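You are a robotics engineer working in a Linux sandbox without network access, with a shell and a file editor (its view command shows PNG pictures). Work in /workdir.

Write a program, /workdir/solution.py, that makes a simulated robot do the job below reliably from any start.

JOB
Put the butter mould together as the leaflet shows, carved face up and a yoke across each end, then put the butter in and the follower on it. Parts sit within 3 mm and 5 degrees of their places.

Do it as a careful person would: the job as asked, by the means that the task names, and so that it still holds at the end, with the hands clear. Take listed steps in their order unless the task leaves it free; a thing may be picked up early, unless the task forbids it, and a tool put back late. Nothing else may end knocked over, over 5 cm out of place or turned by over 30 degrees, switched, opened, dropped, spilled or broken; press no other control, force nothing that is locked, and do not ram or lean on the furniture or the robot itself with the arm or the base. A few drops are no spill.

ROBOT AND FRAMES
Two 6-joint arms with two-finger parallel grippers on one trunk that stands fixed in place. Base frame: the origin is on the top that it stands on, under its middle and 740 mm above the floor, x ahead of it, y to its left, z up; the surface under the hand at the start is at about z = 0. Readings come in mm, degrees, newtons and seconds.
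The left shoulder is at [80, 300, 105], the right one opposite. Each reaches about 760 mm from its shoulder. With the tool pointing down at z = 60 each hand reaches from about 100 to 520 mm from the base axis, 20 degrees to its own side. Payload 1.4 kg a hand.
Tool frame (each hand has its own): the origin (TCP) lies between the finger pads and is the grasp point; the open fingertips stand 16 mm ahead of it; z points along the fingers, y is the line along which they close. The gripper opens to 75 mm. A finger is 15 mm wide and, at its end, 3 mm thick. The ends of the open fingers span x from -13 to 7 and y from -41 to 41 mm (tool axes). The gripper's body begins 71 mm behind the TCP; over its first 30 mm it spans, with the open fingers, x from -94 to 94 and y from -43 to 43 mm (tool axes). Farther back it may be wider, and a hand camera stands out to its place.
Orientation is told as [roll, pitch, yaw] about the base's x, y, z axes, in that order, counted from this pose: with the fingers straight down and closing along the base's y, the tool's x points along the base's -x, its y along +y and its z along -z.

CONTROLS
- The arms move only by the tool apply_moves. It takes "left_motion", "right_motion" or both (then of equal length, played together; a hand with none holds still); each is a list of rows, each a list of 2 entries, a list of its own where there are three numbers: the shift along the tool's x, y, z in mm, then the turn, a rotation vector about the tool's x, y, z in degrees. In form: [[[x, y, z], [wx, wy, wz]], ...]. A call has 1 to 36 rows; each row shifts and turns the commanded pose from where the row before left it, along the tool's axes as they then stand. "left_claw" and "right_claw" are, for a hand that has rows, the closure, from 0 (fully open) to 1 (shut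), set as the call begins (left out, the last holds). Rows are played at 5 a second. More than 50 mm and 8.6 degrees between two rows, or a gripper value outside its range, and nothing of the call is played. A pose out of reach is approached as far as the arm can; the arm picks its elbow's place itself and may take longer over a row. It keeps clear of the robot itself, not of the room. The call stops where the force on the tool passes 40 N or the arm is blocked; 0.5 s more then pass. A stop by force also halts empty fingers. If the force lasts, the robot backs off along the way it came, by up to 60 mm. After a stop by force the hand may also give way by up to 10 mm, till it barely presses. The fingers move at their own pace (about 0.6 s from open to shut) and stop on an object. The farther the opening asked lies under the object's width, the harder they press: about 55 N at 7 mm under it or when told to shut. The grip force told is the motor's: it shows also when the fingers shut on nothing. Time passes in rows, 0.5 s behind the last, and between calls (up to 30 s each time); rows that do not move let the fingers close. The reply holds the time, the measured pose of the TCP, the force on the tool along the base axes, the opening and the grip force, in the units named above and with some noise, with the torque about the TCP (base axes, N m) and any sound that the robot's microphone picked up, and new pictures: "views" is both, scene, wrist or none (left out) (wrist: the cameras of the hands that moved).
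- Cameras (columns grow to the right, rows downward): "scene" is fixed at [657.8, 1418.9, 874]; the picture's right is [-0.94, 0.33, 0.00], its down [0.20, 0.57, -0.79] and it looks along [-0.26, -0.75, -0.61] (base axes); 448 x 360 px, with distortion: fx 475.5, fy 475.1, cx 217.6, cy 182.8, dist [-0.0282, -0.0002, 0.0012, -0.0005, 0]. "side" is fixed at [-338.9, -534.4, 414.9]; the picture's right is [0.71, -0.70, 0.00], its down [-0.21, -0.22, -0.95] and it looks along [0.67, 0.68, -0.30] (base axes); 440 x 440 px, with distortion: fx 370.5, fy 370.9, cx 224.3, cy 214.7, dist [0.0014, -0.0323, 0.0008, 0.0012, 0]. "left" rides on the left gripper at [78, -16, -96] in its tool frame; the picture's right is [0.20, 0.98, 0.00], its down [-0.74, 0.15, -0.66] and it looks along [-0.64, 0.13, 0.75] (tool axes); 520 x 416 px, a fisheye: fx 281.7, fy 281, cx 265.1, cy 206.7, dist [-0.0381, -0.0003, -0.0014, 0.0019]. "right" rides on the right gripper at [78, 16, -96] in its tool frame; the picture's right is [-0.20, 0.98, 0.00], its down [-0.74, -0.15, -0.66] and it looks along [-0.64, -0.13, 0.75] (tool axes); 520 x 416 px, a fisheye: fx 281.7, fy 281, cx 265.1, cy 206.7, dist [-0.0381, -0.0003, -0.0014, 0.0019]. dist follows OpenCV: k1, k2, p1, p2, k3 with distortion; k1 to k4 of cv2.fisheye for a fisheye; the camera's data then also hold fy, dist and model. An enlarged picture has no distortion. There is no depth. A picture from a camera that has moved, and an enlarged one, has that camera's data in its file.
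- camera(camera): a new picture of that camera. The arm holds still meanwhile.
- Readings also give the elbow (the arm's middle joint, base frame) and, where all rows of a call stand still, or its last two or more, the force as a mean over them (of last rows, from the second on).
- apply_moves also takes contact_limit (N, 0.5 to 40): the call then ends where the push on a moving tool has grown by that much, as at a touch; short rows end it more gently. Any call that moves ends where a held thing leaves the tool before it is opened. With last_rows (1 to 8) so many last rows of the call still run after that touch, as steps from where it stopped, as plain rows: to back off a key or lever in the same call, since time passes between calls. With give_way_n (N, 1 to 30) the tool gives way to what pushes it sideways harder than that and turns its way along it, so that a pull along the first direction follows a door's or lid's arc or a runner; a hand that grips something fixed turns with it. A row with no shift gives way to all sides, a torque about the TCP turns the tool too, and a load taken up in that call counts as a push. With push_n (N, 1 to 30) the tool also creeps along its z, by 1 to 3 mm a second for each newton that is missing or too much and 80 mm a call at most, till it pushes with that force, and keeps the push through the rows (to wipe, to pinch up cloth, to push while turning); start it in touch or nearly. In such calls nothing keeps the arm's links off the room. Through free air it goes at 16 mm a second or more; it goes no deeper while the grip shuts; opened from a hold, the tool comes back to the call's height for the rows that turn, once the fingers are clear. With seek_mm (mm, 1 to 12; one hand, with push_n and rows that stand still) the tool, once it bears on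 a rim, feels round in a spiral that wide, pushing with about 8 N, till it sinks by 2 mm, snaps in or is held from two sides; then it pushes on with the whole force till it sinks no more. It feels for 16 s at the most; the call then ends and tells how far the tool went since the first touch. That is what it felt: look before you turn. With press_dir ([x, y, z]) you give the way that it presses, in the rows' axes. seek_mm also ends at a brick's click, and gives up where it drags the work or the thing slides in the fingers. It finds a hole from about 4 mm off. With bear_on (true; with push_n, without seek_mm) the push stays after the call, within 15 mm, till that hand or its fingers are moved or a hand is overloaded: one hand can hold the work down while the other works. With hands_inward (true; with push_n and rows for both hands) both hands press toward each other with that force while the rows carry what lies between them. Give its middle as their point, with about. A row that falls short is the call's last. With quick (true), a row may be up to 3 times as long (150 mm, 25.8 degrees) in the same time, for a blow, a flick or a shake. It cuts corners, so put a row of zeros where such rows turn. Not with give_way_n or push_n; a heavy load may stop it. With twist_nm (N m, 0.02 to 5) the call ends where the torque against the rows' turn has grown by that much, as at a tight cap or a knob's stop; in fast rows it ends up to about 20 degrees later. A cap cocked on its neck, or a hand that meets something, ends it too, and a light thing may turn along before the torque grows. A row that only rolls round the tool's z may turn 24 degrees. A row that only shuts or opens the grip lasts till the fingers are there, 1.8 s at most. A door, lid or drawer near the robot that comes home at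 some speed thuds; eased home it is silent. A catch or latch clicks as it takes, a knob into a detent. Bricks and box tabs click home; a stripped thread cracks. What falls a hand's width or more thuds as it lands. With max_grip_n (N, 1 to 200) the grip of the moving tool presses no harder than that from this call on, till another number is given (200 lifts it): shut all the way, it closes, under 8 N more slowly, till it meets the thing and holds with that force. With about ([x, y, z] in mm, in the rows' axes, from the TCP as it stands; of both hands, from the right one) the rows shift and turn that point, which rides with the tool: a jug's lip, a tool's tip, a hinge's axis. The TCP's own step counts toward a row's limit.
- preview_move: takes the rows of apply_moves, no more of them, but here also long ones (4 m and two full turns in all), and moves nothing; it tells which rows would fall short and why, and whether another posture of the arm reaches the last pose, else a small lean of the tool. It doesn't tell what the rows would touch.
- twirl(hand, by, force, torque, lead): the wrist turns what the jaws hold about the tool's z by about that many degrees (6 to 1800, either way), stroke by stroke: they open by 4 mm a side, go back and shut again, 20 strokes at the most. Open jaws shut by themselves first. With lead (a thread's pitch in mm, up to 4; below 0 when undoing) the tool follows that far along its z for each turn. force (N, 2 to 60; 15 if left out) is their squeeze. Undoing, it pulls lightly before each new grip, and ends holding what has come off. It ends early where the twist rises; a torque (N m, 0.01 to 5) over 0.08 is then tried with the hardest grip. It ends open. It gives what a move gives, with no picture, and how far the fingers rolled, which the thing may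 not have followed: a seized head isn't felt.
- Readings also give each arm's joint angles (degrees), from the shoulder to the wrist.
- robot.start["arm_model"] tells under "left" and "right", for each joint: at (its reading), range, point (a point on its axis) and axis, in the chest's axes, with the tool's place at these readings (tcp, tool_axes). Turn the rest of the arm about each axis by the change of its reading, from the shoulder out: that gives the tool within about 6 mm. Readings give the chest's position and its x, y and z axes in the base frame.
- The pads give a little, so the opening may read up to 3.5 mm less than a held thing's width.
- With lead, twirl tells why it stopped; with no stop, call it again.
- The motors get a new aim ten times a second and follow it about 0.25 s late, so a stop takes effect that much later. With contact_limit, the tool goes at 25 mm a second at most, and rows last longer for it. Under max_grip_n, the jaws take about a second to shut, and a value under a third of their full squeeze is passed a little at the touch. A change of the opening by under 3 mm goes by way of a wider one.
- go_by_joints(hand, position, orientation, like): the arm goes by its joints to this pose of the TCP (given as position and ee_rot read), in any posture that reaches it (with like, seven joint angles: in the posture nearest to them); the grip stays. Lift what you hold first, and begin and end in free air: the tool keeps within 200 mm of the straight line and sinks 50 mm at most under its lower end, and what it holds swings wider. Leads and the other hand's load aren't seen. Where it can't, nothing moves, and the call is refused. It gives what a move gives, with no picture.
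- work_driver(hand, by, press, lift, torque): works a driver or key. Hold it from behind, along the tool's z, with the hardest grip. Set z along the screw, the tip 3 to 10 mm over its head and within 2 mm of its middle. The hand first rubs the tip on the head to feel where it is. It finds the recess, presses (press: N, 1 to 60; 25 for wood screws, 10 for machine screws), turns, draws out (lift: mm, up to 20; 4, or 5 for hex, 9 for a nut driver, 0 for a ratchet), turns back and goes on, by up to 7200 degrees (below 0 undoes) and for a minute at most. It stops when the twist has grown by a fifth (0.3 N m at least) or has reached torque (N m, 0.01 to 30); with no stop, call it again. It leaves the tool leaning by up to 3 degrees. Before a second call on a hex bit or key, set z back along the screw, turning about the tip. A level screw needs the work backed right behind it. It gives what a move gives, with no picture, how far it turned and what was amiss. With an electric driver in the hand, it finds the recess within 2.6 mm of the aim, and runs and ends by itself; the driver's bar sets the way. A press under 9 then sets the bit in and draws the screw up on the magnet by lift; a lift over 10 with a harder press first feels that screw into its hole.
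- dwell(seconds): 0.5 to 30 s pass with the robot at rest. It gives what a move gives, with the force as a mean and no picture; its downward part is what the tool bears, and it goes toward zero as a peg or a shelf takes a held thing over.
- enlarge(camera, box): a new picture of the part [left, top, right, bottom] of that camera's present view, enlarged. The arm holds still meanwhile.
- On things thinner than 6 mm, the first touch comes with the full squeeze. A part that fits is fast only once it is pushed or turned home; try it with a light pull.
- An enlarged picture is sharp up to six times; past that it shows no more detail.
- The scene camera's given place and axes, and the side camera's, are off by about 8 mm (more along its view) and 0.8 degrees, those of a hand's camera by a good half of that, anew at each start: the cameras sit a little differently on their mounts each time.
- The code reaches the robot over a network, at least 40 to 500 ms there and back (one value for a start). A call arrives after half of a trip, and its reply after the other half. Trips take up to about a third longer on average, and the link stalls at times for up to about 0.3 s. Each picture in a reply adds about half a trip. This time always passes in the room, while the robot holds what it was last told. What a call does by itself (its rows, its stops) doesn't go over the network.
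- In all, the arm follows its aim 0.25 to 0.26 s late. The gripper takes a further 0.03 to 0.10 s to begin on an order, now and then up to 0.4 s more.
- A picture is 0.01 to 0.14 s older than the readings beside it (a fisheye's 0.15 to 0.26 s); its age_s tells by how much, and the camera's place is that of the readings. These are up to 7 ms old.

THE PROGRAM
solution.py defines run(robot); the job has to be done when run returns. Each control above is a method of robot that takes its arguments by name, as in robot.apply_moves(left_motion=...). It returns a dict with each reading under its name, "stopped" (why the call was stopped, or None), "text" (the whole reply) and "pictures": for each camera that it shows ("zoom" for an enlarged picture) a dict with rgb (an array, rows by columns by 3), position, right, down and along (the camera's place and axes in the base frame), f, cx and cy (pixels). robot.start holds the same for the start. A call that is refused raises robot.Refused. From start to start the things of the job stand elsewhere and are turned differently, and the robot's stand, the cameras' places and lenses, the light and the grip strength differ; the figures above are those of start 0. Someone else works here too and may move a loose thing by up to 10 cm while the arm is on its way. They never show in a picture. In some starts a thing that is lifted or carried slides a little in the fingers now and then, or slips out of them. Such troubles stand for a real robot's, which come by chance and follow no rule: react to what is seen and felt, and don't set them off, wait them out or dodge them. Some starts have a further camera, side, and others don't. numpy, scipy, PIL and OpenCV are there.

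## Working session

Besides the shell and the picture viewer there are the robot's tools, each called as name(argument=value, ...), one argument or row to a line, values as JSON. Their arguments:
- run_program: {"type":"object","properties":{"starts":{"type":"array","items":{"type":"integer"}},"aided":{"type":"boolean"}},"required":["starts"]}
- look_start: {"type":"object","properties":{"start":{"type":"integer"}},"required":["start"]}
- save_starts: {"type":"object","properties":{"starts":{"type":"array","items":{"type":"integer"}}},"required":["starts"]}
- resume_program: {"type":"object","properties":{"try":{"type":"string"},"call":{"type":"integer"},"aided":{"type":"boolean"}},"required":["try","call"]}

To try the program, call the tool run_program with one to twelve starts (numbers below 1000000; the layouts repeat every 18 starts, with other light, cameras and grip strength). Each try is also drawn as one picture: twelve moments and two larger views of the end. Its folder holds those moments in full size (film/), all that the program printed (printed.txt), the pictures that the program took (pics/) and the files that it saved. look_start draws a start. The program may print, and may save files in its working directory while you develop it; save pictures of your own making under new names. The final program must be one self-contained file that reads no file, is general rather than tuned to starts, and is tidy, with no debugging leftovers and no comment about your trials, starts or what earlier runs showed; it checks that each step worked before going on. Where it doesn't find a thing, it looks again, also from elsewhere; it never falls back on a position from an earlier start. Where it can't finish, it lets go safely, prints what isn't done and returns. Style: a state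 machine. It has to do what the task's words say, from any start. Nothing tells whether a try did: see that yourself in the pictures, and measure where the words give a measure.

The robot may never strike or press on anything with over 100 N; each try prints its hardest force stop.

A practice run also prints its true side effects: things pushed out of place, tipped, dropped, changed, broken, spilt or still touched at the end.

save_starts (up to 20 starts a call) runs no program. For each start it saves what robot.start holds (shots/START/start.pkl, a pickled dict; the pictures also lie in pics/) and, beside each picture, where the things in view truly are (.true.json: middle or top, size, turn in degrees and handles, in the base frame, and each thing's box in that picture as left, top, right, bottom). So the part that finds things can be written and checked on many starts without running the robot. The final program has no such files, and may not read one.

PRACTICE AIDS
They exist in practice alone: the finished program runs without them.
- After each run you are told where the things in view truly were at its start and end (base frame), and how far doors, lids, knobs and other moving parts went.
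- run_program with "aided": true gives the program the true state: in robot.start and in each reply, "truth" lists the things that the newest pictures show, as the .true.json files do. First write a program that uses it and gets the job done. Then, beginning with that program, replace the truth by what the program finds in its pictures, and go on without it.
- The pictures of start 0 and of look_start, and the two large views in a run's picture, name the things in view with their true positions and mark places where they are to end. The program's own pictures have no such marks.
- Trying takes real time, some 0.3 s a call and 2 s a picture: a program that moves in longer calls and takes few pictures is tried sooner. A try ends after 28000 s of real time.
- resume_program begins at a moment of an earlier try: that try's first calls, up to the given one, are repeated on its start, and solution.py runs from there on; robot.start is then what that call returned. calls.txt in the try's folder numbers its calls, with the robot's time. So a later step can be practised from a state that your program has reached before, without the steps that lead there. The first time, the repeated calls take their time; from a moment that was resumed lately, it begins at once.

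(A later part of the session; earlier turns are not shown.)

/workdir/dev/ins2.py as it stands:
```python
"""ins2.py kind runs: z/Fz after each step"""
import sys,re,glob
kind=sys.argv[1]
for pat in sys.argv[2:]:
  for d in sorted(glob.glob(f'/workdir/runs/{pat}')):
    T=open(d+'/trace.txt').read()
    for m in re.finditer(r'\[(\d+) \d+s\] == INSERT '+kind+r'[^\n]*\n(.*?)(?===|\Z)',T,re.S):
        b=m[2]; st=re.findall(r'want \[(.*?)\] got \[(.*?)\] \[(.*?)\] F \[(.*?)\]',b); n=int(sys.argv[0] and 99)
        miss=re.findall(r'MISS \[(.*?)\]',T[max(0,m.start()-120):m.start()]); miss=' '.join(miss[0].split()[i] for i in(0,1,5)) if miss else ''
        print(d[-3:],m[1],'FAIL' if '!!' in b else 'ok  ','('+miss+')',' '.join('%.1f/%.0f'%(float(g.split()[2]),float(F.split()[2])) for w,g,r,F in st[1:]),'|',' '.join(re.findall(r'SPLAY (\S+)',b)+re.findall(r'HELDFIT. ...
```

```bash
cd /workdir; python3 dev/ins2.py 'end board' '016*' '013*' '012*' '011*'| cut -c1-200; grep -A26 "^\[214 .*INSERT end" runs/017_start315/trace.txt | cut -c1-130
```

```text
300 99 ok   () 52.5/-0 53.0/-0 54.1/0 54.4/3 54.9/2 53.7/2 54.9/-1 54.1/-1 54.2/-0 54.4/-1 51.0/-2 39.9/-0 31.5/-0 22.4/-0 16.1/1 7.8/0 -1.1/8 | 
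300 137 ok   () 52.8/1 53.7/-1 54.3/2 54.4/1 53.9/0 53.9/-0 53.8/1 54.4/-1 54.5/1 54.8/-1 55.4/4 55.3/2 55.1/6 53.0/15 51.3/1 45.4/0 36.4/0 25.6/-0 16.2/0 6.2/1 -1.4/3 | 
301 89 ok   () 54.0/0 53.7/0 53.6/-0 53.9/-0 54.6/-0 53.8/0 54.2/-1 55.2/-0 55.4/-1 53.7/-1 53.5/1 52.4/-0 43.4/1 33.5/-0 24.4/1 15.2/0 5.6/1 -0.5/12 | 
301 120 ok   () 53.6/1 53.2/0 54.0/-1 54.0/1 54.4/1 54.2/2 54.2/2 54.5/0 54.2/-1 54.7/1 50.9/0 41.1/2 32.4/1 22.9/1 13.8/0 5.4/1 -1.3/11 | 
302 98 ok   () 53.3/1 53.2/1 54.4/2 54.3/3 54.5/3 53.6/1 53.3/0 54.5/-1 50.7/0 41.8/1 31.9/1 24.1/1 14.6/0 5.3/1 -0.8/12 | 
302 126 FAIL () 55.0/1 55.4/-0 55.7/0 55.4/1 56.2/-1 56.1/-2 56.1/2 56.0/2 55.0/1 56.0/-2 56.6/-2 55.0/6 53.3/12 55.0/3 53.3/10 54.9/3 53.4/8 | 
302 147 ok   () 53.3/-0 54.4/-0 54.4/2 54.1/-2 51.1/1 54.0/-0 52.8/1 53.1/1 53.2/2 53.8/-1 52.9/1 52.9/-1 50.8/-0 40.6/0 32.4/-0 23.5/0 14.6/-0 3.1/1 -1.1/10 | 
303 106 ok   () 53.8/0 53.6/1 53.7/-2 53.9/4 53.9/0 53.7/0 53.6/-1 52.7/0 51.2/1 41.1/0 32.3/0 23.9/0 14.7/-0 5.4/1 -1.2/11 | 
303 134 ok   () 55.0/1 54.2/-0 55.2/-1 54.9/2 55.0/-1 55.3/2 55.2/2 54.3/1 55.4/-1 55.6/0 55.6/-1 51.9/-0 42.8/0 33.7/-1 24.3/1 15.7/-1 5.1/0 -0.7/8 | 
304 105 ok   () 55.4/3 55.1/3 55.2/2 55.0/2 54.6/1 55.0/2 55.1/2 54.5/-2 54.7/-2 54.9/1 53.7/-2 54.3/1 52.1/0 43.0/2 33.2/0 24.4/0 15.9/-0 6.7/1 -0.5/11 | 
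304 140 ok   () 53.3/0 53.4/0 54.7/-1 54.4/2 54.0/-0 54.2/-1 53.6/-2 54.0/2 51.2/1 40.8/-0 33.6/0 25.4/1 15.9/1 6.6/1 -1.1/9 | 
305 94 ok   () 54.1/0 53.9/1 55.9/7 55.7/8 55.7/5 56.0/4 55.6/2 55.6/0 54.6/-0 50.9/1 41.6/1 32.4/0 23.6/-1 14.9/0 6.1/1 0.6/16 | 
305 123 ok   () 52.7/1 52.8/-0 52.7/-2 53.4/-0 53.7/1 53.7/0 54.0/-1 53.8/0 53.6/-2 53.6/0 53.5/1 51.7/-0 42.2/-0 33.0/1 24.1/0 15.2/0 5.7/0 0.7/14 | 
306 105 ok   () 52.8/1 52.3/1 51.8/0 51.6/-2 53.0/-1 53.5/1 53.1/0 52.3/-1 53.5/0 53.7/0 52.4/-2 52.0/2 49.8/0 39.6/0 31.5/1 22.6/1 15.2/5 10.1/17 9.2/4 8.7/9 2.1/25 | 
307 88 ok   () 54.1/1 54.1/0 52.5/-1 53.0/-0 53.4/1 54.7/0 54.3/2 54.2/1 54.3/-0 54.0/1 49.0/0 38.3/-0 30.8/0 23.0/1 14.6/-0 6.6/1 -0.0/13 | 
307 118 ok   () 53.4/1 54.2/-1 53.4/2 54.6/-1 54.8/4 54.3/1 54.3/2 54.4/1 54.7/1 55.0/1 54.9/-1 54.5/3 54.9/-2 51.4/-1 42.9/1 34.0/1 25.3/-0 15.1/0 6.6/1 -0.8/3 | 
200 95 ok   () 53.5/1 53.2/-0 53.2/-1 53.0/1 54.3/1 54.6/3 54.9/-0 54.8/2 53.9/0 54.7/-1 53.9/0 54.0/-1 51.2/-1 42.8/1 33.2/-0 24.7/1 14.8/1 6.5/1 -0.3/11 | 
200 127 ok   () 54.0/0 53.9/1 53.9/-1 53.0/0 54.1/-1 54.8/2 54.2/0 54.6/0 55.2/-0 54.9/-0 54.7/1 52.1/1 43.2/0 33.7/0 24.7/1 15.2/0 7.5/0 -0.9/5 | 
204 140 ok   () 54.3/5 54.5/7 54.2/8 54.3/7 54.4/4 54.4/4 54.7/-1 54.6/-2 53.3/-1 53.1/-1 50.7/-1 41.5/1 33.2/-1 23.9/0 15.3/1 6.0/0 -0.4/11 | 
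204 169 ok   () 53.0/1 53.3/1 53.1/-0 53.5/-1 52.9/-0 53.3/1 54.2/-2 54.1/2 53.9/-1 51.1/1 42.3/0 33.1/1 23.9/0 14.6/1 6.8/1 -1.9/6 | 
107 154 ok   () 53.8/2 53.2/-1 53.8/-2 54.1/1 50.5/0 40.4/0 33.1/-0 23.9/-1 14.9/1 5.7/0 -0.6/14 | 
107 177 ok   () 53.0/0 54.0/-2 54.1/-1 54.2/0 51.4/-0 40.5/0 33.0/0 25.3/-0 15.9/0 5.1/1 -1.2/12 | 
108 94 ok   () 54.7/1 54.4/-1 54.7/-1 55.0/0 50.0/-0 42.3/0 31.4/0 22.4/1 14.8/1 5.9/2 -1.3/9 | 
108 118 FAIL () 53.7/4 53.2/-1 53.6/3 53.8/1 53.5/2 51.8/15 | 
108 128 FAIL () 51.9/0 53.7/-1 55.1/-2 53.9/-0 51.3/-0 49.4/12 | 
108 138 FAIL () 54.6/0 54.1/-2 53.1/1 53.3/-0 52.8/-1 47.3/9 | 
108 148 FAIL () 51.4/1 53.5/-1 52.9/0 51.9/-0 52.5/1 43.0/4 41.1/17 | 
108 159 FAIL ()  | 
108 173 ok   () 52.0/0 54.1/0 55.2/-1 54.0/0 52.1/-1 42.3/1 32.0/1 23.7/-0 15.0/0 5.9/1 -1.1/10 | 
110 101 ok   () 54.0/0 54.7/-2 52.9/-1 54.3/1 52.4/1 44.5/0 35.2/1 25.1/1 17.0/0 8.6/1 1.6/12 | 
110 125 FAIL () 53.1/1 53.8/-1 53.8/0 53.7/-0 53.8/8 50.9/23 | 
110 135 ok   () 53.7/1 53.8/-0 54.0/2 54.0/-0 53.3/6 43.1/1 34.0/-0 25.3/1 16.3/1 7.3/2 -2.1/3 | 
111 63 ok   () 52.8/1 54.7/-0 55.0/1 54.5/1 50.8/-1 40.9/0 33.3/1 24.9/1 15.0/1 6.8/1 -0.3/6 | 
111 86 ok   () 52.8/1 54.3/-0 51.5/1 55.5/-0 49.5/-0 39.6/-0 30.7/1 22.5/0 14.0/-0 6.2/1 -0.4/19 | 
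112 80 ok   () 53.8/2 54.2/-1 53.8/3 54.7/0 50.7/1 42.3/1 33.7/0 23.8/0 15.4/0 5.7/0 -1.4/10 | 
112 109 ok   () 52.9/0 53.7/-2 52.9/-0 53.7/-0 51.1/0 41.4/2 33.6/-0 23.6/0 14.4/0 6.1/0 -1.2/9 | 
113 88 ok   () 53.7/6 53.9/2 54.1/2 53.7/1 50.2/-0 40.0/0 31.4/1 23.6/1 15.1/1 5.0/2 -1.5/12 | 
113 121 FAIL () 54.7/5 54.4/3 54.4/3 54.6/4 54.6/17 50.8/25 | 
113 131 FAIL () 54.3/4 54.5/-0 54.7/2 54.1/10 54.3/15 51.4/26 | 
113 141 ok   () 53.1/1 53.6/-1 53.3/1 53.8/0 50.8/-0 42.2/1 33.1/-0 23.2/1 14.4/0 6.0/1 0.0/12 | 
[214 442s] == INSERT end board
[215 444s]   track base True s0.8 q0.75 [ 0.5  0.6  0.4  0.3 -0.2  0. ] q0.79 [ 0.3  0.5  0.5  0.2 -0.1  0. ]
[215 444s]   track end board True s0.7 q0.86 [-1.2 -0.   0.1 -0.1  0.8  0.1]
[216 448s]    settle want [-2.  -2.5 66. ] got [-3.9 -0.1 65.5] [ 9.6  5.2 -0.4] F [ 0.9 -0.3 -0. ]
[217 450s]    glide want [-2.  -2.5 53.5] got [-1.1 -1.3 53.2] [ 9.9  5.1 -0.7] F [ 0.6 -1.1  0.6]
[218 451s]    glide want [-2.7 -3.4 51.5] got [-3.  -3.1 50.6] [ 9.9  5.1 -0.3] F [-0.  -0.2  4.5]
[219 452s]    glide want [-1.9 -2.9 51.5] got [-0.8 -2.3 50.8] [10.   5.  -0.7] F [ 0.8 -0.8  3.4]
[220 453s]    glide want [ 0.1 -3.  50.9] got [ 1.3 -2.8 50.3] [10.1  5.1 -0.5] F [-0.2  2.7  2.7]
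[221 455s]    glide want [ 0.1 -3.  50.9] got [-0.  -4.1 54.9] [10.5 -0.   0.2] F [0.5 1.  8.3]
[222 455s]    glide want [ 0.4 -1.8 50.9] got [ 1.9 -3.1 55.1] [10.9 -0.3 -0.1] F [-0.2  0.1  8.7]
[223 456s]    glide want [-0.7 -1.3 50.9] got [ 0.1 -4.4 55.4] [11.  -0.3  0.2] F [ 0.3 -0.5  6.8]
[224 457s]    glide want [-0.4  0.1 50.9] got [ 2.4 -3.4 55.3] [11.3 -0.5 -0.2] F [-0.  -0.7  7.7]
[225 458s]    glide want [-2.   5.4 50.9] got [ 1.7 -3.2 55.8] [12.1 -0.6 -0.4] F [ 0.2 -2.   5.1]
[226 459s]    glide want [-2.1  9.2 50.9] got [ 2.4 -2.5 55.9] [12.6 -0.7 -0.6] F [-0.4 -0.9  2.3]
[227 460s]    glide want [-1.5 10.3 50.9] got [ 2.5 -2.2 55.9] [12.8 -0.8 -0.7] F [ 0.7 -3.3  4.3]
[228 461s]    glide want [-1.5 10.3 50.9] got [ 2.5 -2.1 55.9] [12.8 -0.8 -0.7] F [ 0.  -2.8  3.9]
[229 464s]    glide want [-1.5 10.3 50.9] got [ 0.7 -2.7 55.3] [ 2.8 -0.6 -0.3] F [-0.4  0.7  4.2]
[230 464s]    glide want [-1.5 10.3 50.9] got [ 0.8 -1.9 55.4] [ 2.6 -0.6 -0.8] F [-1.2  0.7  4.2]
[231 465s]    glide want [-1.5 10.3 50.9] got [ 0.9 -1.8 55.4] [ 2.6 -0.6 -0.7] F [-0.2  1.4  4. ]
[232 466s]    glide want [-1.5  9.3 48.9] got [ 2.3 -1.3 54.8] [ 2.4 -0.9 -0.8] F [-1.1  0.7 14.4]
[233 467s]    glide want [-1.   4.1 46.1] got [ 3.4 -2.1 55. ] [ 1.8 -1.3 -0.6] F [-1.6  2.9 14.4]
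[234 473s]    glide want [ 1.1 -0.7 52. ] got [ 6.6 -2.  56.6] [ 0.5 -1.3 -1.3] F [-1.4  0.7  3.8]
[235 474s]    glide want [ 0.   0.  47.4] got [ 7.  -2.1 56.1] [ 1.1 -1.9 -0.4] F [-1.8 -1.3 10.7]
[236 479s]    glide want [ 1.4 -1.  52.7] got [ 7.9 -2.2 56.8] [ 0.9 -1.4 -1.5] F [-1.   0.6  3.5]
[237 480s]    glide want [ 0.   0.  47.4] got [ 8.3 -2.9 56.2] [ 0.9 -2.4 -0.2] F [-0.9 -0.9 10.6]
[237 480s] !! Setback the end board did not go in
[237 480s] == RECOVER end board
```

```bash
cd /workdir; wc -l src/*.py; cat src/j_job.py
```

```text
   204 src/a_geometry.py
   129 src/b_things.py
    73 src/c_kinematics.py
   252 src/d_vision.py
   184 src/d_vision2.py
    93 src/e_belief.py
   196 src/f_arm.py
   196 src/g_scene.py
   331 src/h_plan.py
    68 src/i_search.py
   474 src/j_job.py
  2200 total


# ---------------------------------------------------------------- setting a part into its seat

BITE = 3.5      # how far below the rim the leading corner is led, so that the part bears lightly on the rim
HALFWAY = 26    # the height at which an end board that has missed a dado shows it, and is not yet wedged


class Fitting:
    """Brings a held part into its seat. A corner goes in first and feels for the walls, and then the part is righted."""

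    def __init__(self, scene, plan, attempt=0):
        self.scene, self.plan, self.arm, self.leads = scene, plan, plan.arm, plan.part.kind.leads
        outward = np.sign(plan.goal[:2, 3] @ plan.goal[:2, :2])
        corners = itertools.product(*([way * lead.outward] if lead.outward else [1, -1] for way, lead in zip(outward, self.leads)))
        rated = sorted(((self.arm.solve(self.waiting(corner))[1], corner) for corner in corners), reverse=True)
        self.corner = rated[attempt % max(sum(room > 2 for room, _ in rated), 1)][1]
        self.trim, self.target = np.zeros(3), None

    def seat(self):
        return self.scene.base.pose() @ self.plan.goal

    def aim(self, height, shifts=(0, 0), tilts=(0, 0), corner=None, swivel=0):
        """The tool's pose with the leading corner so high above its seat and so far beyond its walls."""
        corner = corner or self.corner
        part = self.seat() @ flat(*np.multiply(corner, shifts), height, swivel)
        for axis, way, lead, tilt in zip((X, Y), corner, self.leads, tilts):
            edge = pose(way * lead.half * axis + lead.level * Z)
            part = part @ edge @ turn(np.cross(Z, axis), way * tilt) @ inverse(edge)
        return part @ inverse(self.plan.part.local)

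    def waiting(self, corner=None):
        along, across = self.leads
        return self.aim(along.rim + HOVER, (-along.back, -across.back), (along.tilt, across.tilt), corner)

    def height(self):
        return (inverse(self.seat()) @ self.plan.part.pose())[2, 3]

    def lead(self, wanted, pace, rounds=1, bear=False):
        """Moves on from the last target. Where the soft joints leave the part behind, or it is to bear and does not, the target is set farther."""
        middle = apply(self.plan.part.local, self.leads[1].level * Z)
        for _ in range(rounds):
            start, self.target = self.target, pose(self.trim) @ wanted
            self.arm.glide([self.target], pace, start)
            behind = (apply(wanted, middle) - apply(self.arm.tool.pose(), middle)) * (1, 1, 0)
            behind[2] = bear * np.interp(self.arm.bearing, (2, 4, 11, 14), (-2.5, 0, 0, 2))
            if np.linalg.norm(behind) < 0.9:
                return
            self.trim = np.clip(self.trim + 0.8 * behind, -6, 6)

    def rub(self, radius):
        """Feels round in a spiral, bearing lightly on whatever holds the part up, so that it may drop in."""
        height, phases = self.height() - 2.5, np.linspace(0, 1, 25)
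        self.trim, start = np.zeros(3), self.target
        spiral = [self.aim(height, radius * np.sin(np.pi * phase) ** 0.5 * rot(Z * 6 * np.pi * phase)[:2, 0], swivel=np.sin(10 * np.pi * phase))
                  for phase in phases[:-1]]
        self.target = spiral[-1]
        self.arm.glide(spiral, 6, start)

    def held_up(self, level):
        excess = self.height() - max(level + 2.5, 1.3)
        return excess > 3.5 or excess > 0 and self.arm.bearing > 7

    def lower(self, height):
        """Goes straight down, and gives up where the part stays held up."""
        radii = [6, 4.5]
        for level in np.linspace(self.height(), height, 2 + int(abs(self.height() - height) / 9))[1:]:
            self.trim /= 2
            self.lead(self.aim(level), 3)
            while radii and self.held_up(level):
                self.rub(radii.pop())
                self.lead(self.aim(level), 3)
            if self.held_up(level) and self.height() > 3:
                raise Setback(f"the {self.plan.part.kind.name} did not go in")

    def run(self):
        (along, across), kind = self.leads, self.plan.part.kind
        first, second, even = along.rim - BITE, across.rim - BITE, along.rim == across.rim
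        tilted, rolled, push = (along.tilt, across.tilt), (0, across.tilt), even * along.push / 2
        self.lead(self.aim(first, (-along.back, -across.back), tilted), 3, 1 + 2 * even, bear=even)
        self.lead(self.aim(first, (along.push, -across.back), tilted), 1.5, 3)
        self.lead(self.aim(first, (along.push, -across.back), rolled), 1.5)
        self.lead(self.aim(second, (push, -across.back), rolled), 3, 3, bear=not kind.drop)
        self.lead(self.aim(second, (push, across.push), rolled), 1.5, 4)
        self.lead(self.aim(second, (push, across.push)), 2.5, 3)
        self.lead(self.aim(second - 2, (push, across.push / 2)), 2.5)
        if kind is END:
            self.lower(HALFWAY)
            self.scene.study(self.arm)
            if self.scene.splay(self.arm) > 3.5:
                raise Setback("the end board has missed a dado and pushes the side boards apart")
        self.lower(kind.drop or -2.5)


# ---------------------------------------------------------------- the job

PATIENCE = 14   # setbacks in a row after which the job is given up


State = Enum("State", "SEARCH CHOOSE CALIBRATE APPROACH DRAG GRIP OFFER RECEIVE CARRY INSERT SET_DOWN RELEASE TAMP INSPECT RECOVER FINISH DONE")


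class Job:
    """Each state is a method that does one step, checks it and names the next state."""

    def __init__(self, robot):
        self.robot, self.scene = robot, Scene(robot)
        self.planner = Planner(self.scene)
        self.lookout = Lookout(self.scene, self.planner)
        self.arm, self.plan, self.onward = self.scene.arms[0], None, None
        self.looks = 0          # in the present search
        self.attempts = 0       # with the present grip
        self.setbacks = 0       # since a part last went into its place
        for arm in self.scene.arms:
            self.scene.study(arm)

    def run(self):
        state = State.SEARCH
        for _ in range(900):
            try:
                state = getattr(self, state.name.lower())()
            except (Setback, self.robot.Refused) as trouble:
                print(f"{state.name.lower()}: {trouble}")
                self.setbacks += 1
                state = State.DONE if state is State.FINISH else State.RECOVER if self.setbacks < PATIENCE + 4 else State.FINISH
            if state is State.DONE:
                return
        self.finish()

    # ------------------------------------------------------------ helpers

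    def go(self, arm, joints, **options):
        way = self.planner.way(arm, joints, arm.load(), theirs=self.scene.other(arm).joints)
        if way is None:
            raise Setback(f"there is no clear way for the {arm.hand} arm")
        arm.travel(way, **options)

    def park(self, arm):
        if np.abs(arm.joints - arm.rest).max() > 5:
            self.go(arm, arm.rest)

    def use(self, arm):
        self.arm = arm
        self.park(self.scene.other(arm))

    def look_around(self, arms, *focus):
        view = self.lookout.next_view(arms, self.arm)
        if view is None:
            return []
        self.use(view[0])
        self.arm.travel(view[1], opening=None if self.arm.held else NARROW, look=True)
        return self.scene.study(self.arm, *focus)

    def waiting_parts(self):
        """The parts of the kind that the leaflet has next."""
        for kind in LEAFLET_ORDER:
            parts = [thing for thing in self.scene.things if thing.kind is kind and thing.seat is None]
            if parts:
                return parts
        return []

    def missing(self, thing, fallen_at=None):
        """Starts a search for a thing that is not where it was, or for the holder that has gone with it."""
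        if fallen_at is None and isinstance(thing.parent, Thing):
            thing, fallen_at = (thing.parent, None) if thing.parent.lost else (thing, thing.pose()[:3, 3])
        self.scene.lose(thing, fallen_at)
        self.lookout.suspect(thing.pose()[:3, 3])
        self.looks = 0
        return State.SEARCH

    def check_hold(self):
        """Looks how the part sits in the hand, and gives all that was seen."""
        arm, part = self.arm, self.arm.held
        seen = self.scene.study(arm)
        if not arm.clasps(self.plan.width) or part not in seen:
            self.scene.belief.loosen(part, SLID)
            raise Setback(f"the {part.kind.name} is not in the hand as it should be")
        return seen

    def sits(self, part):
        """Whether the part is in a seat. If so, it is booked there."""
        for seat, goal in self.scene.free_seats(part.kind):
            if self.scene.misfit(part, goal) < part.kind.slack:
                self.scene.belief.place(part, self.scene.base, goal, FLAT_ON_TOP)
                part.seat, part.fallen, self.setbacks = seat, False, 0
                return True
        return False

    # ------------------------------------------------------------ states

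    def search(self):
        scene = self.scene
        lost = [thing for thing in scene.things if thing.lost]
        needed = [thing for thing in lost if not thing.kind.rack or scene.riders(thing)]
        if not lost or self.looks >= (24 if needed else 3):
            return State.CARRY if self.plan and self.plan.arm.held else State.CHOOSE
        vanished = [part for thing in needed if thing.local is not None for part in [thing, *scene.riders(thing)] if part.kind.seats]
        if self.looks == 9 and vanished and not scene.base.lost and not scene.strays():
            return self.missing(vanished[0], vanished[0].pose()[:3, 3])
        self.looks += 1
        self.look_around([self.arm] if self.arm.held and self.looks < 6 else scene.arms)
        for part in scene.strays():
            if len(scene.snapshots) >= 3 and not scene.find_fallen(part) and len(scene.snapshots) > 9:
                self.looks = 24
        return State.SEARCH

    def choose(self):
        self.plan, self.attempts, parts = None, 0, self.waiting_parts()
        if not parts or self.setbacks >= PATIENCE:
            return State.FINISH
        for stray in self.scene.strays():
            self.setbacks += PATIENCE // 3
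            return self.missing(stray)
        name, parts = parts[0].kind.name, [part for part in parts if self.scene.known(part)]
        if not parts or self.scene.base.lost:
            self.looks, self.setbacks = 0, self.setbacks + PATIENCE // 3
            self.lookout.begin()
            raise Setback(f"the {'base' if parts else name} has not been found")
        fallen = [part for part in parts if part.fallen]
        if any(map(self.sits, fallen)):
            return State.CHOOSE
        self.plan = next(filter(None, map(self.planner.tamping, fallen)), None)
        if self.plan:
            return State.TAMP
        self.plan = (self.planner.choose(fallen) or self.planner.choose([part for part in parts if not part.fallen])
                     or next(filter(None, map(self.planner.drag, fallen)), None))
        if self.plan is None:
            self.lookout.suspect(parts[0].pose()[:3, 3])
            self.look_around(self.scene.arms)
            raise Setback(f"there is no way to take the {name} to its place")
        return State.CALIBRATE

    def calibrate(self):
        """An arm whose camera has seen little is not known well enough to grip. It takes a look at the base first."""
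        self.lookout.suspect(self.scene.base.pose()[:3, 3])
        for arm in [self.scene.other(self.plan.arm)] * self.plan.righting + [self.plan.arm]:
            for _ in range(3):
                if arm.landmarks < 2:
                    self.look_around([arm])
        return State.APPROACH

    def approach(self):
        plan, scene = self.plan, self.scene
        arm, part, before = plan.arm, plan.part, plan.part.pose()
        self.use(arm)
        above = self.planner.aloft(arm, arm.solve(before @ plan.grip)[0], hand_points(WIDEST))
        self.go(arm, above, opening=plan.opening, look=True)
        scene.study(arm)
        for thing in (part, scene.base):
            if not scene.known(thing):
                return self.missing(thing)
        if np.linalg.norm(part.pose()[:3, 3] - before[:3, 3]) > 20:
            return State.CHOOSE
        if not plan.width:
            return State.DRAG
        if not plan.righting:
            self.plan = self.planner.best(part, part.pose(), [(plan.seat, plan.goal)], [arm])
        return State.GRIP if self.plan else State.CHOOSE

    def drag(self):
        """Presses lightly on the part and draws it along. Where it has got to is then looked at anew."""
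        arm, plan = self.arm, self.plan
        first, last = plan.part.pose() @ plan.grip, plan.goal @ plan.grip
        arm.travel([arm.solve(raised(first, 20))[0]], 25)
        arm.settle(raised(first, 12))
        arm.glide([raised(first, -4), raised(last, -4), raised(last, 25)], 5)
        self.setbacks += 2
        return self.missing(plan.part, plan.goal[:3, 3])

    def grip(self):
        """Comes down along the faces that the pads are to take, with a last look on the way."""
        arm, plan, scene = self.arm, self.plan, self.scene
        part, before = plan.part, plan.part.pose()
        across = (before @ plan.grip)[:3, 1]
        up = unit(Z - across[2] * across)
        lift = (apply(before, part.shape.corners) @ up).max() + 8 - (apply(before @ plan.grip, finger_points(plan.width)) @ up).min()
        arm.travel([arm.solve(pose(lift * up) @ before @ plan.grip)[0]], 25, opening=plan.opening, look=True)
        if part.parent:
            scene.belief.loosen(part, spread([2, 0, 0], [1, 0, 0]))
        if part not in scene.study(arm, part):
            return self.missing(part)
        if np.linalg.norm(part.pose()[:3, 3] - before[:3, 3]) > 10:
            return State.CHOOSE
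        taking = part.pose() @ plan.grip
        if part.fallen or plan.opening < plan.width + 14:
            arm.settle(pose((lift - 3) * up) @ taking)
        arm.glide([pose((lift - 3) * up) @ taking, taking], 7)
        arm.grip(0, part.kind.squeeze)
        if not arm.clasps(plan.width):
            raise Setback(f"the fingers did not close on the {part.kind.name}")
        if part.parent:
            scene.belief.loosen(part.parent, NUDGED)
        scene.attach(part, arm.tool, GRIPPED)
        arm.held = part
        arm.glide([raised(arm.tool.pose(), 24)], 7)
        return State.CARRY

    def offer(self):
        """Holds the part out to the other hand."""
        giver, part = self.arm, self.plan.part
        giver.travel([self.planner.aloft(giver, giver.joints, giver.load())], look=True)
        self.check_hold()
        self.onward = self.planner.handover(giver, self.plan.width)
        if self.onward is None:
            return State.SET_DOWN
        self.go(giver, giver.solve(self.onward.goal @ inverse(part.local))[0], pace=30)
        self.scene.belief.loosen(giver.linkage, np.diag(JOINT_DOUBT ** 2) / 4)
        giver.landmarks = 0
        return State.RECEIVE

    def receive(self):
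        """The other hand takes the part, and only then the first lets go."""
        giver, plan, scene = self.arm, self.onward, self.scene
        taker, part = plan.arm, plan.part
        self.go(taker, taker.solve(backed(part.pose() @ plan.grip, 70))[0], opening=plan.opening, look=True)
        scene.study(taker, part)
        taker.glide([backed(part.pose() @ plan.grip, 42)], look=True)
        if part not in scene.study(taker, part):
            raise Setback(f"the {taker.hand} hand does not see the {part.kind.name} where it is held out")
        taker.settle(backed(part.pose() @ plan.grip, 36))
        taker.glide([part.pose() @ plan.grip], 5)
        taker.grip(0, part.kind.squeeze)
        if not taker.clasps(plan.width):
            raise Setback(f"the {taker.hand} hand did not close on the {part.kind.name}")
        scene.attach(part, taker.tool, GRIPPED + SLID / 9)
        giver.held, taker.held, width = None, part, self.plan.width
        plan.seat, plan.goal = self.scene.free_seats(part.kind)[0]
        self.arm, self.plan, self.onward, self.attempts = taker, plan, None, 0
        giver.grip(min(width + 14, WIDEST))
        giver.glide([backed(giver.tool.pose(), 35)], 6)
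        return State.CARRY

    def carry(self):
        arm, part, scene = self.plan.arm, self.plan.part, self.scene
        self.use(arm)
        if self.attempts > 4 or self.setbacks >= PATIENCE or scene.base.lost:
            return State.SET_DOWN
        if self.plan.seat is None:
            return State.OFFER if self.plan.righting else State.SET_DOWN
        plan = (self.planner.best(part, None, [(self.plan.seat, self.plan.goal)], [arm])
                or self.planner.best(part, None, self.scene.free_seats(part.kind), [arm]))
        if plan is None:
            return State.SET_DOWN
        self.plan, before = plan, Fitting(scene, plan, self.attempts).waiting()
        self.go(arm, self.planner.aloft(arm, arm.solve(before)[0], arm.load()), look=True)
        if scene.base not in self.check_hold():
            return self.missing(scene.base)
        if np.linalg.norm(Fitting(scene, plan, self.attempts).waiting()[:3, 3] - before[:3, 3]) > 30:
            return State.CARRY
        return State.INSERT

    def insert(self):
        """Fits the part into its seat, and looks whether it is there before the hand lets go."""
        arm, part, scene = self.arm, self.plan.part, self.scene
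        fitting = Fitting(scene, self.plan, self.attempts)
        arm.travel([arm.solve(raised(fitting.waiting(), 4))[0]], 25, look=True)
        if scene.base not in self.check_hold():
            raise Setback("the base is not where it was")
        arm.settle(fitting.waiting())
        try:
            fitting.run()
        finally:
            scene.belief.loosen(scene.base, NUDGED)
            scene.belief.loosen(part, SLID / 25)
        arm.glide([arm.tool.pose()], look=True)
        if self.attempts < 3:
            self.check_hold()
            if scene.misfit(part, raised(self.plan.goal, part.kind.drop)) > part.kind.slack + 1.2:
                raise Setback(f"the {part.kind.name} is not in its seat yet")
        return State.RELEASE

    def set_down(self):
        """Lays the part on a free spot or, where that fails again and again, lowers it right where it is."""
        arm, plan, part = self.arm, self.plan, self.plan.part
        if self.attempts > 6 or self.setbacks > PATIENCE + 1:
            plan.seat, plan.goal = None, raised(part.pose(), -lowest(part.shape, part.pose()[None])[0])
        else:
            if plan.seat is not None or plan.goal is None or self.attempts:
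                self.planner.failures.append(plan)
                way_out = self.planner.to_table(arm, not plan.righting)
                if way_out is None:
                    raise Setback(f"there is no free spot for the {part.kind.name}")
                plan.seat, plan.goal = None, way_out.goal
            self.go(arm, arm.solve(raised(plan.goal, 20) @ inverse(part.local))[0], look=True)
            self.scene.study(arm)
        with suppress(Setback):
            arm.glide([raised(plan.goal, -2) @ inverse(part.local)], 4, contact_limit=15)
        arm.glide([arm.tool.pose()])
        return State.RELEASE

    def release(self):
        arm, plan, part, scene = self.arm, self.plan, self.plan.part, self.scene
        tips = apply(arm.tool.pose(), finger_points(arm.opening))[:, 2].min()
        top = apply(part.pose(), part.shape.corners)[:, 2].max()
        arm.held, part.fallen = None, tilt_of(part.pose()) > 5 or part.pose()[2, 3] > 6
        if plan.seat is None:
            scene.attach(part, None, spread([2, 2, 1], [0.5, 0.5, 2]))
        else:
            scene.belief.place(part, scene.base, plan.goal, LET_GO)
        arm.grip(plan.width + (5 if part.kind is YOKE else 14))
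        arm.glide([raised(arm.tool.pose(), top - tips + 8)], 7)
        if plan.seat is None:
            return State.CHOOSE
        self.plan = self.planner.tamping(part) or plan
        return State.INSPECT if self.plan is plan else State.TAMP

    def tamp(self):
        """The butter falls the last of its way and may catch on the walls, so the shut fingertips follow it down."""
        arm, plan, scene = self.plan.arm, self.plan, self.scene
        self.use(arm)
        self.go(arm, arm.solve(raised(scene.base.pose() @ plan.goal @ plan.grip, 40))[0], opening=0, look=True)
        scene.study(arm)
        down = scene.base.pose() @ plan.goal @ plan.grip
        with suppress(Setback):
            arm.glide([raised(down, 30), down, down], 5, contact_limit=20)
        arm.glide([raised(down, 30)])
        scene.belief.place(plan.part, scene.base, plan.goal, LET_GO)
        return State.INSPECT

    def inspect(self):
        """Looks from two sides whether the part sits, and afresh from elsewhere if it does not seem to."""
        arm, part, scene = self.arm, self.plan.part, self.scene
        arm.travel([self.planner.aloft(arm, arm.solve(raised(arm.tool.pose(), 15))[0], arm.load())], opening=WIDEST, look=True)
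        views = [part in scene.study(arm, part)]
        self.lookout.focus(part)
        for look in range(4):
            if look == 2:
                scene.belief.place(part, scene.base, self.plan.goal, LET_GO)
                views = []
            views.append(part in self.look_around(scene.arms, part))
            if sum(views) > 1 and self.sits(part):
                return State.SEARCH
        self.setbacks += 1
        print(f"inspect: the {part.kind.name} does not sit in its place")
        if not any(views):
            return self.missing(part, part.pose()[:3, 3])
        scene.attach(part, None, spread(1.5, 1.5))
        return State.SEARCH

    def recover(self):
        """Gets the hands clear after a setback, and goes on with what is still held."""
        arm, other, plan = self.arm, self.scene.other(self.arm), self.plan
        self.attempts += 1
        if self.onward:
            self.planner.failures.append(self.onward)
            self.onward = None
        if np.linalg.norm(other.tool.pose()[:3, 3] - arm.tool.pose()[:3, 3]) < 110:
            other.grip(min(other.opening + 14, WIDEST))
            other.glide([backed(other.tool.pose(), 35)], 6)
        if arm.held and arm.clasps(plan.width):
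            low = apply(arm.held.pose(), arm.held.shape.corners)[:, 2].min()
            if plan.seat is not None and np.linalg.norm((self.scene.base.pose() @ plan.goal - arm.held.pose())[:2, 3]) < 25:
                arm.glide([raised(arm.tool.pose(), max(plan.goal[2, 3] + arm.held.kind.leads[0].rim + HOVER - low, 0))], 7)
            return State.CARRY
        part, place, arm.held = arm.held, arm.moment_ago(), None
        if part:
            self.missing(part, place)
        elif plan:
            self.planner.failures.append(plan)
        self.plan = None
        arm.grip(min(arm.opening + 20, WIDEST))
        arm.travel([self.planner.aloft(arm, arm.joints, arm.load())], 15)
        return State.SEARCH

    def finish(self):
        left = [thing.kind.name for thing in self.scene.things if thing.kind.seats and thing.seat is None]
        print("Not in place: " + ", ".join(left) if left else "The mould is together, with the butter and the follower in it.")
        for arm in self.scene.arms:
            self.park(arm)
        return State.DONE


def run(robot):
    Job(robot).run()
```

```bash
cd /workdir; sed -n 1,75p /tmp/src_v15/j_job.py; cat src/b_things.py
```

```text
# ---------------------------------------------------------------- setting a part into its seat

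BITE = 3.5      # how far below the rim the leading corner is led, so that the part bears lightly on the rim


class Fitting:
    """Brings a held part into its seat. A corner goes in first and feels for the walls, and then the part is righted."""

    def __init__(self, scene, plan, attempt=0):
        self.scene, self.plan, self.arm, self.leads = scene, plan, plan.arm, plan.part.kind.leads
        outward = np.sign(plan.goal[:2, 3] @ plan.goal[:2, :2])
        corners = itertools.product(*([way * lead.outward] if lead.outward else [1, -1] for way, lead in zip(outward, self.leads)))
        rated = sorted(((self.arm.solve(self.waiting(corner))[1], corner) for corner in corners), reverse=True)
        self.corner = rated[attempt % max(sum(room > 2 for room, _ in rated), 1)][1]
        self.trim, self.target = np.zeros(3), None

    def seat(self):
        return self.scene.base.pose() @ self.plan.goal

    def aim(self, height, shifts=(0, 0), tilts=(0, 0), corner=None, swivel=0):
        """The tool's pose with the leading corner so high above its seat and so far beyond its walls."""
        corner = corner or self.corner
        part = self.seat() @ flat(*np.multiply(corner, shifts), height, swivel)
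        for axis, way, lead, tilt in zip((X, Y), corner, self.leads, tilts):
            edge = pose(way * lead.half * axis + lead.level * Z)
            part = part @ edge @ turn(np.cross(Z, axis), way * tilt) @ inverse(edge)
        return part @ inverse(self.plan.part.local)

    def waiting(self, corner=None):
        along, across = self.leads
        return self.aim(along.rim + HOVER, (-along.back, -across.back), (along.tilt, across.tilt), corner)

    def height(self):
        return (inverse(self.seat()) @ self.plan.part.pose())[2, 3]

    def lead(self, wanted, pace, rounds=1):
        """Moves on from the last target. Where the soft joints leave the part behind, the target is set farther."""
        middle = apply(self.plan.part.local, self.leads[1].level * Z)
        for _ in range(rounds):
            start, self.target = self.target, pose(self.trim) @ wanted
            self.arm.glide([self.target], pace, start)
            behind = (apply(wanted, middle) - apply(self.arm.tool.pose(), middle)) * (1, 1, 0)
            if np.linalg.norm(behind) < 0.9:
                return
            self.trim = np.clip(self.trim + 0.8 * behind, -6, 6)

    def rub(self, radius):
        """Feels round in a spiral, bearing lightly on whatever holds the part up, so that it may drop in."""
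        height, phases = self.height() - 2.5, np.linspace(0, 1, 25)
        self.trim, start = np.zeros(3), self.target
        spiral = [self.aim(height, radius * np.sin(np.pi * phase) ** 0.5 * rot(Z * 6 * np.pi * phase)[:2, 0], swivel=np.sin(10 * np.pi * phase))
                  for phase in phases[:-1]]
        self.target = spiral[-1]
        self.arm.glide(spiral, 6, start)

    def lower(self, height):
        """Goes straight down, and gives up where the part stays held up."""
        radii = [6, 4.5]
        for level in np.linspace(self.height(), height, 2 + int(abs(self.height() - height) / 10))[1:]:
            self.trim /= 2
            self.lead(self.aim(level), 3)
            while self.height() > max(level + 3.5, 2.2):
                if not radii:
                    raise Setback(f"the {self.plan.part.kind.name} did not go in")
                self.rub(radii.pop())
                self.lead(self.aim(level), 3)

    def run(self):
        (along, across), drop = self.leads, self.plan.part.kind.drop
        first, second = along.rim - BITE, across.rim - BITE
        tilted, rolled = (along.tilt, across.tilt), (0, across.tilt)
        push = along.push / 2 if first == second else 0
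        self.lead(self.aim(first, (-along.back, -across.back), tilted), 3)


# ---------------------------------------------------------------- the things of the job
# A thing's origin lies under its middle, with x along its length and z up as it sits in the mould.

def base_shape():
    top = (10, 22)
    return Shape.of(box((-115, 115), (-65, 65), (0, 10)), box((-30.6, 30.6), (-12.6, 12.6), (10, 15)),
                    *mirrored(box((-115, 115), (37.5, 65), top), Y), *mirrored(box((90.7, 115), (-37.5, 37.5), top), X),
                    *mirrored(box((-90.7, 90.7), (12.6, 24.5), top), Y), *mirrored(box((30.6, 90.7), (-12.6, 12.6), top), X))


def print_block_shape():
    """The carving shows a border line and a dot."""
    border = [mark for side in (1, -1) for edge in (0.8, -0.8)
              for mark in line((-41, side * 20 + edge, 19), (41, side * 20 + edge, 19))
              + line((side * 45 + edge, -16, 19), (side * 45 + edge, 16, 19))]
    return Shape.of(box((-49, 49), (-24.5, 24.5), (6, 19)), box((-30, 30), (-12.2, 12.2), (0, 6)), marks=border + circle(5.6, 19))


def side_board_shape():
    """Its dados are on the -y face, its notches in the top edge."""
    spans = [(49.6, 60.8, -1, 67), (60.8, 66.5, -6, 67), (66.5, 81.9, -6, 59.5), (81.9, 90, -6, 67)]
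    ends = [piece for near, far, face, top in spans for piece in mirrored(box((near, far), (face, 6), (0, top)), X)]
    return Shape.of(box((-49.6, 49.6), (-6, 6), (0, 67)), *ends)


def end_board_shape():
    outline = [(20, 56)] + [(10 + 10 * np.cos(a * DEG), 62 + 10 * np.sin(a * DEG)) for a in (0, 30, 60, 90)]
    tab = np.array([(side * x, y, z) for x, z in outline for side in (1, -1) for y in (-5, 5)])
    return Shape.of(box((-29.5, 29.5), (-5, 5), (0, 56)), tab)


def holder_shape(length, width, slot, slot_width):
    xs = (-length / 2, length / 2)
    inner, outer = slot - slot_width / 2, slot + slot_width / 2
    return Shape.of(box(xs, (-width / 2, width / 2), (0, 8)), box(xs, (-inner, inner), (8, 22)),
                    *mirrored(box(xs, (outer, width / 2), (8, 22)), Y))


@dataclass
class Lead:
    """How a part finds its opening along one of its axes: tilted, with one edge first, which is then pushed to its wall."""

    rim: float              # how high the part is above its seat when that edge reaches the opening
    half: float             # how far the edge lies from the middle
    tilt: float
    back: float             # how far the edge keeps from its wall on the way in
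    push: float             # how far beyond the wall it is then led
    level: float = 0        # how high the edge lies on the part
    outward: int = 0        # 1 or -1 where it has to be the outer or the inner edge


@dataclass(eq=False)
class Kind:
    name: str
    shape: Shape
    hues: tuple             # the range of its colour, from yellow to red, against the table's
    rack: tuple = ()        # for a holder: the kind it holds, and where
    seats: tuple = ()       # its places on the base: for each, the poses in which it may sit there
    leads: tuple = ()       # along its length and across it
    drop: float = 0         # how far above its seat it has to be let go
    slack: float = 3.3      # how far off its corners may seem to be when it sits
    holds: tuple = ()       # (x, z) of the places where the pads may take it
    width: float = 0        # between the pads
    headings: tuple = (0, 180)      # of the hand that takes it
    squeeze: float = 200
    spare_holds: tuple = ()         # for when it lies anyhow: the axis across which the pads close, the width, and places
    knob: float = 0         # the height of a reddish knob on it
    reversible: bool = False        # it may sit either way up


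def both_ways(x, y, z, yaw):
    return flat(x, y, z, yaw), flat(x, y, z, yaw + 180)


YELLOW, WOOD, RED, DARK = (-0.5, -0.08), (-0.17, 0.13), (0.13, 0.5), (0, 0.5)
BASE = Kind("base", base_shape(), (-0.13, 0.3))
PRINT = Kind("print block", print_block_shape(), RED, seats=(both_ways(0, 0, 16, 0),),
             leads=(Lead(6, 30, 3, 3, 2), Lead(6, 12.2, 6, 3, 2)), holds=((0, 16.5), (20, 16.5), (-20, 16.5)), width=49,
             spare_holds=((Y, 49, box((-38, -22, 22, 38), (0,), (9.8, 15))), (Z, 13, box((-41, 41), (-12, 0, 12), (12.5,)))))
SIDE = Kind("side board", side_board_shape(), WOOD, seats=((flat(0, 31, 12, 0),), (flat(0, -31, 12, 180),)),
            leads=(Lead(10, 90, 1.5, 3, 2), Lead(10, 6, 10, 3.5, 2.5, outward=-1)),
            holds=tuple((x, 52) for x in (0, 20, -20, 36, -36)), width=12,
            spare_holds=((Z, 67, box((-86, -58, -30, 0, 30, 58, 86), (-5.5, -2.5, 2.5, 5.5), (33.5,))),
                         (Y, 12, box((-72, -36, 0, 36, 72), (0,), (12, 48)))))
END = Kind("end board", end_board_shape(), WOOD, seats=(both_ways(55.1, 0, 22, 90), both_ways(-55.1, 0, 22, 90)),
           leads=(Lead(57, 29.5, 5, 2, 1), Lead(57, 5, 10, 2.5, 2)), holds=((0, 54), (0, 60), (0, 65)), width=10,
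           spare_holds=((X, 59, box((0,), (-5.5, -3.5, 0, 3.5, 5.5), (5, 25, 50))), (Z, 72, box((0,), (-3.5, 3.5), (36,))),
                        (Y, 10, box((-22, 0, 22), (0,), (8, 28, 48)))))
YOKE = Kind("yoke", Shape.of(box((-51, 51), (-7, 7), (15, 32)), *mirrored(box((38.5, 51), (-7, 7), (0, 15)), X)), DARK,
            seats=(both_ways(74.2, 0, 56.5, 90), both_ways(-74.2, 0, 56.5, 90)),
            leads=(Lead(22.5, 38.5, 4, -2.5, -1), Lead(7.5, 7, 9, 2.5, 2, level=15, outward=1)),
            holds=((0, 29), (24, 31), (-24, 31), (44, 31), (-44, 31)), width=14,
            spare_holds=((Z, 17, box((-24, 0, 24), (-2.2, 2.2), (23.5,))), (Z, 32, box((-44, 44), (-2.2, 2.2), (16,))),
                         (Y, 14, box((-44, -24, 0, 24, 44), (0,), (21,)))))
BUTTER = Kind("butter", Shape.of(box((-48, 48), (-23.5, 23.5), (0, 36))), YELLOW, seats=(both_ways(0, 0, 35, 0),),
              leads=(Lead(59, 48, 2, 1, 0.5), Lead(44, 23.5, 4, 1.5, 0.5)), drop=23.5, slack=10,
              holds=((0, 32),), width=47, squeeze=20,
              spare_holds=((Z, 36, box((-34, 0, 34), (-10, 10), (18,))), (Y, 47, box((-34, 34), (0,), (18,)))), reversible=True)
FOLLOWER = Kind("follower", Shape.of(box((-49, 49), (-24.5, 24.5), (0, 12)),
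                                     rounded=[drum((12, 12), (9, 26)), drum((13, 26), (14, 30), (14, 39), (10, 42))]),
                (YELLOW[1], WOOD[1]), seats=(both_ways(0, 0, 71, 0),), leads=(Lead(23, 49, 3, 2.5, 1.2), Lead(8, 24.5, 4, 2.5, 1.5)),
                holds=((0, 32),), width=28, headings=tuple(range(0, 360, 15)), knob=34,
                spare_holds=((Y, 49, box((-38, -22, 0, 22, 38), (0,), (3, 9.2))), (Z, 12, box((-36, 36), (-14, 0, 14), (6,)))))
SIDE_HOLDER = Kind("side board holder", holder_shape(140, 104, 32, 13.4), WOOD,
                   rack=(SIDE, (flat(0, 32, 8, 0), flat(0, -32, 8, 180))))
END_HOLDER = Kind("end board holder", holder_shape(50, 100, 30, 11.4), WOOD,
                  rack=(END, (flat(0, 30, 8, 0), flat(0, -30, 8, 180))))
LEAFLET_ORDER = [PRINT, SIDE, SIDE, END, END, YOKE, YOKE, BUTTER, FOLLOWER]


# ---------------------------------------------------------------- the hand, in the tool's axes

TIP, PAD = 16, 9        # how far the fingertips and the middle of the pads stand ahead of the TCP
FINGER_SECTIONS = [(16, -6, 0, 2.65), (-10.7, -29.3, 1.3, 7.45), (-48, -62, 3.2, 22.9), (-71, -84, 4, 24)]  # z, back, inner, outer
FINGER_PIECES = [np.vstack([box((back, 7), (inner, outer), (z,)) for z, back, inner, outer in pair])
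                 for pair in zip(FINGER_SECTIONS, FINGER_SECTIONS[1:])]
FINGERS = {side: Shape.of(*[piece * (1, side, 1) for piece in FINGER_PIECES]) for side in (1, -1)}
PALM = Shape.of(box((-94, 9), (-62, 62), (-101, -68)), box((-80, -8), (-40, 40), (-240, -101)))
CAMERA_CASE = Shape.of(box((55, 100), (-38, 38), (-128, -82)))


def finger_solids(opening):
    return [(shape, pose((0, side * opening / 2, 0))) for side, shape in FINGERS.items()]


def hand_solids(opening, tool):
    return [(shape, tool @ T) for shape, T in finger_solids(opening)] + [(PALM, tool), (CAMERA_CASE, tool)]
```

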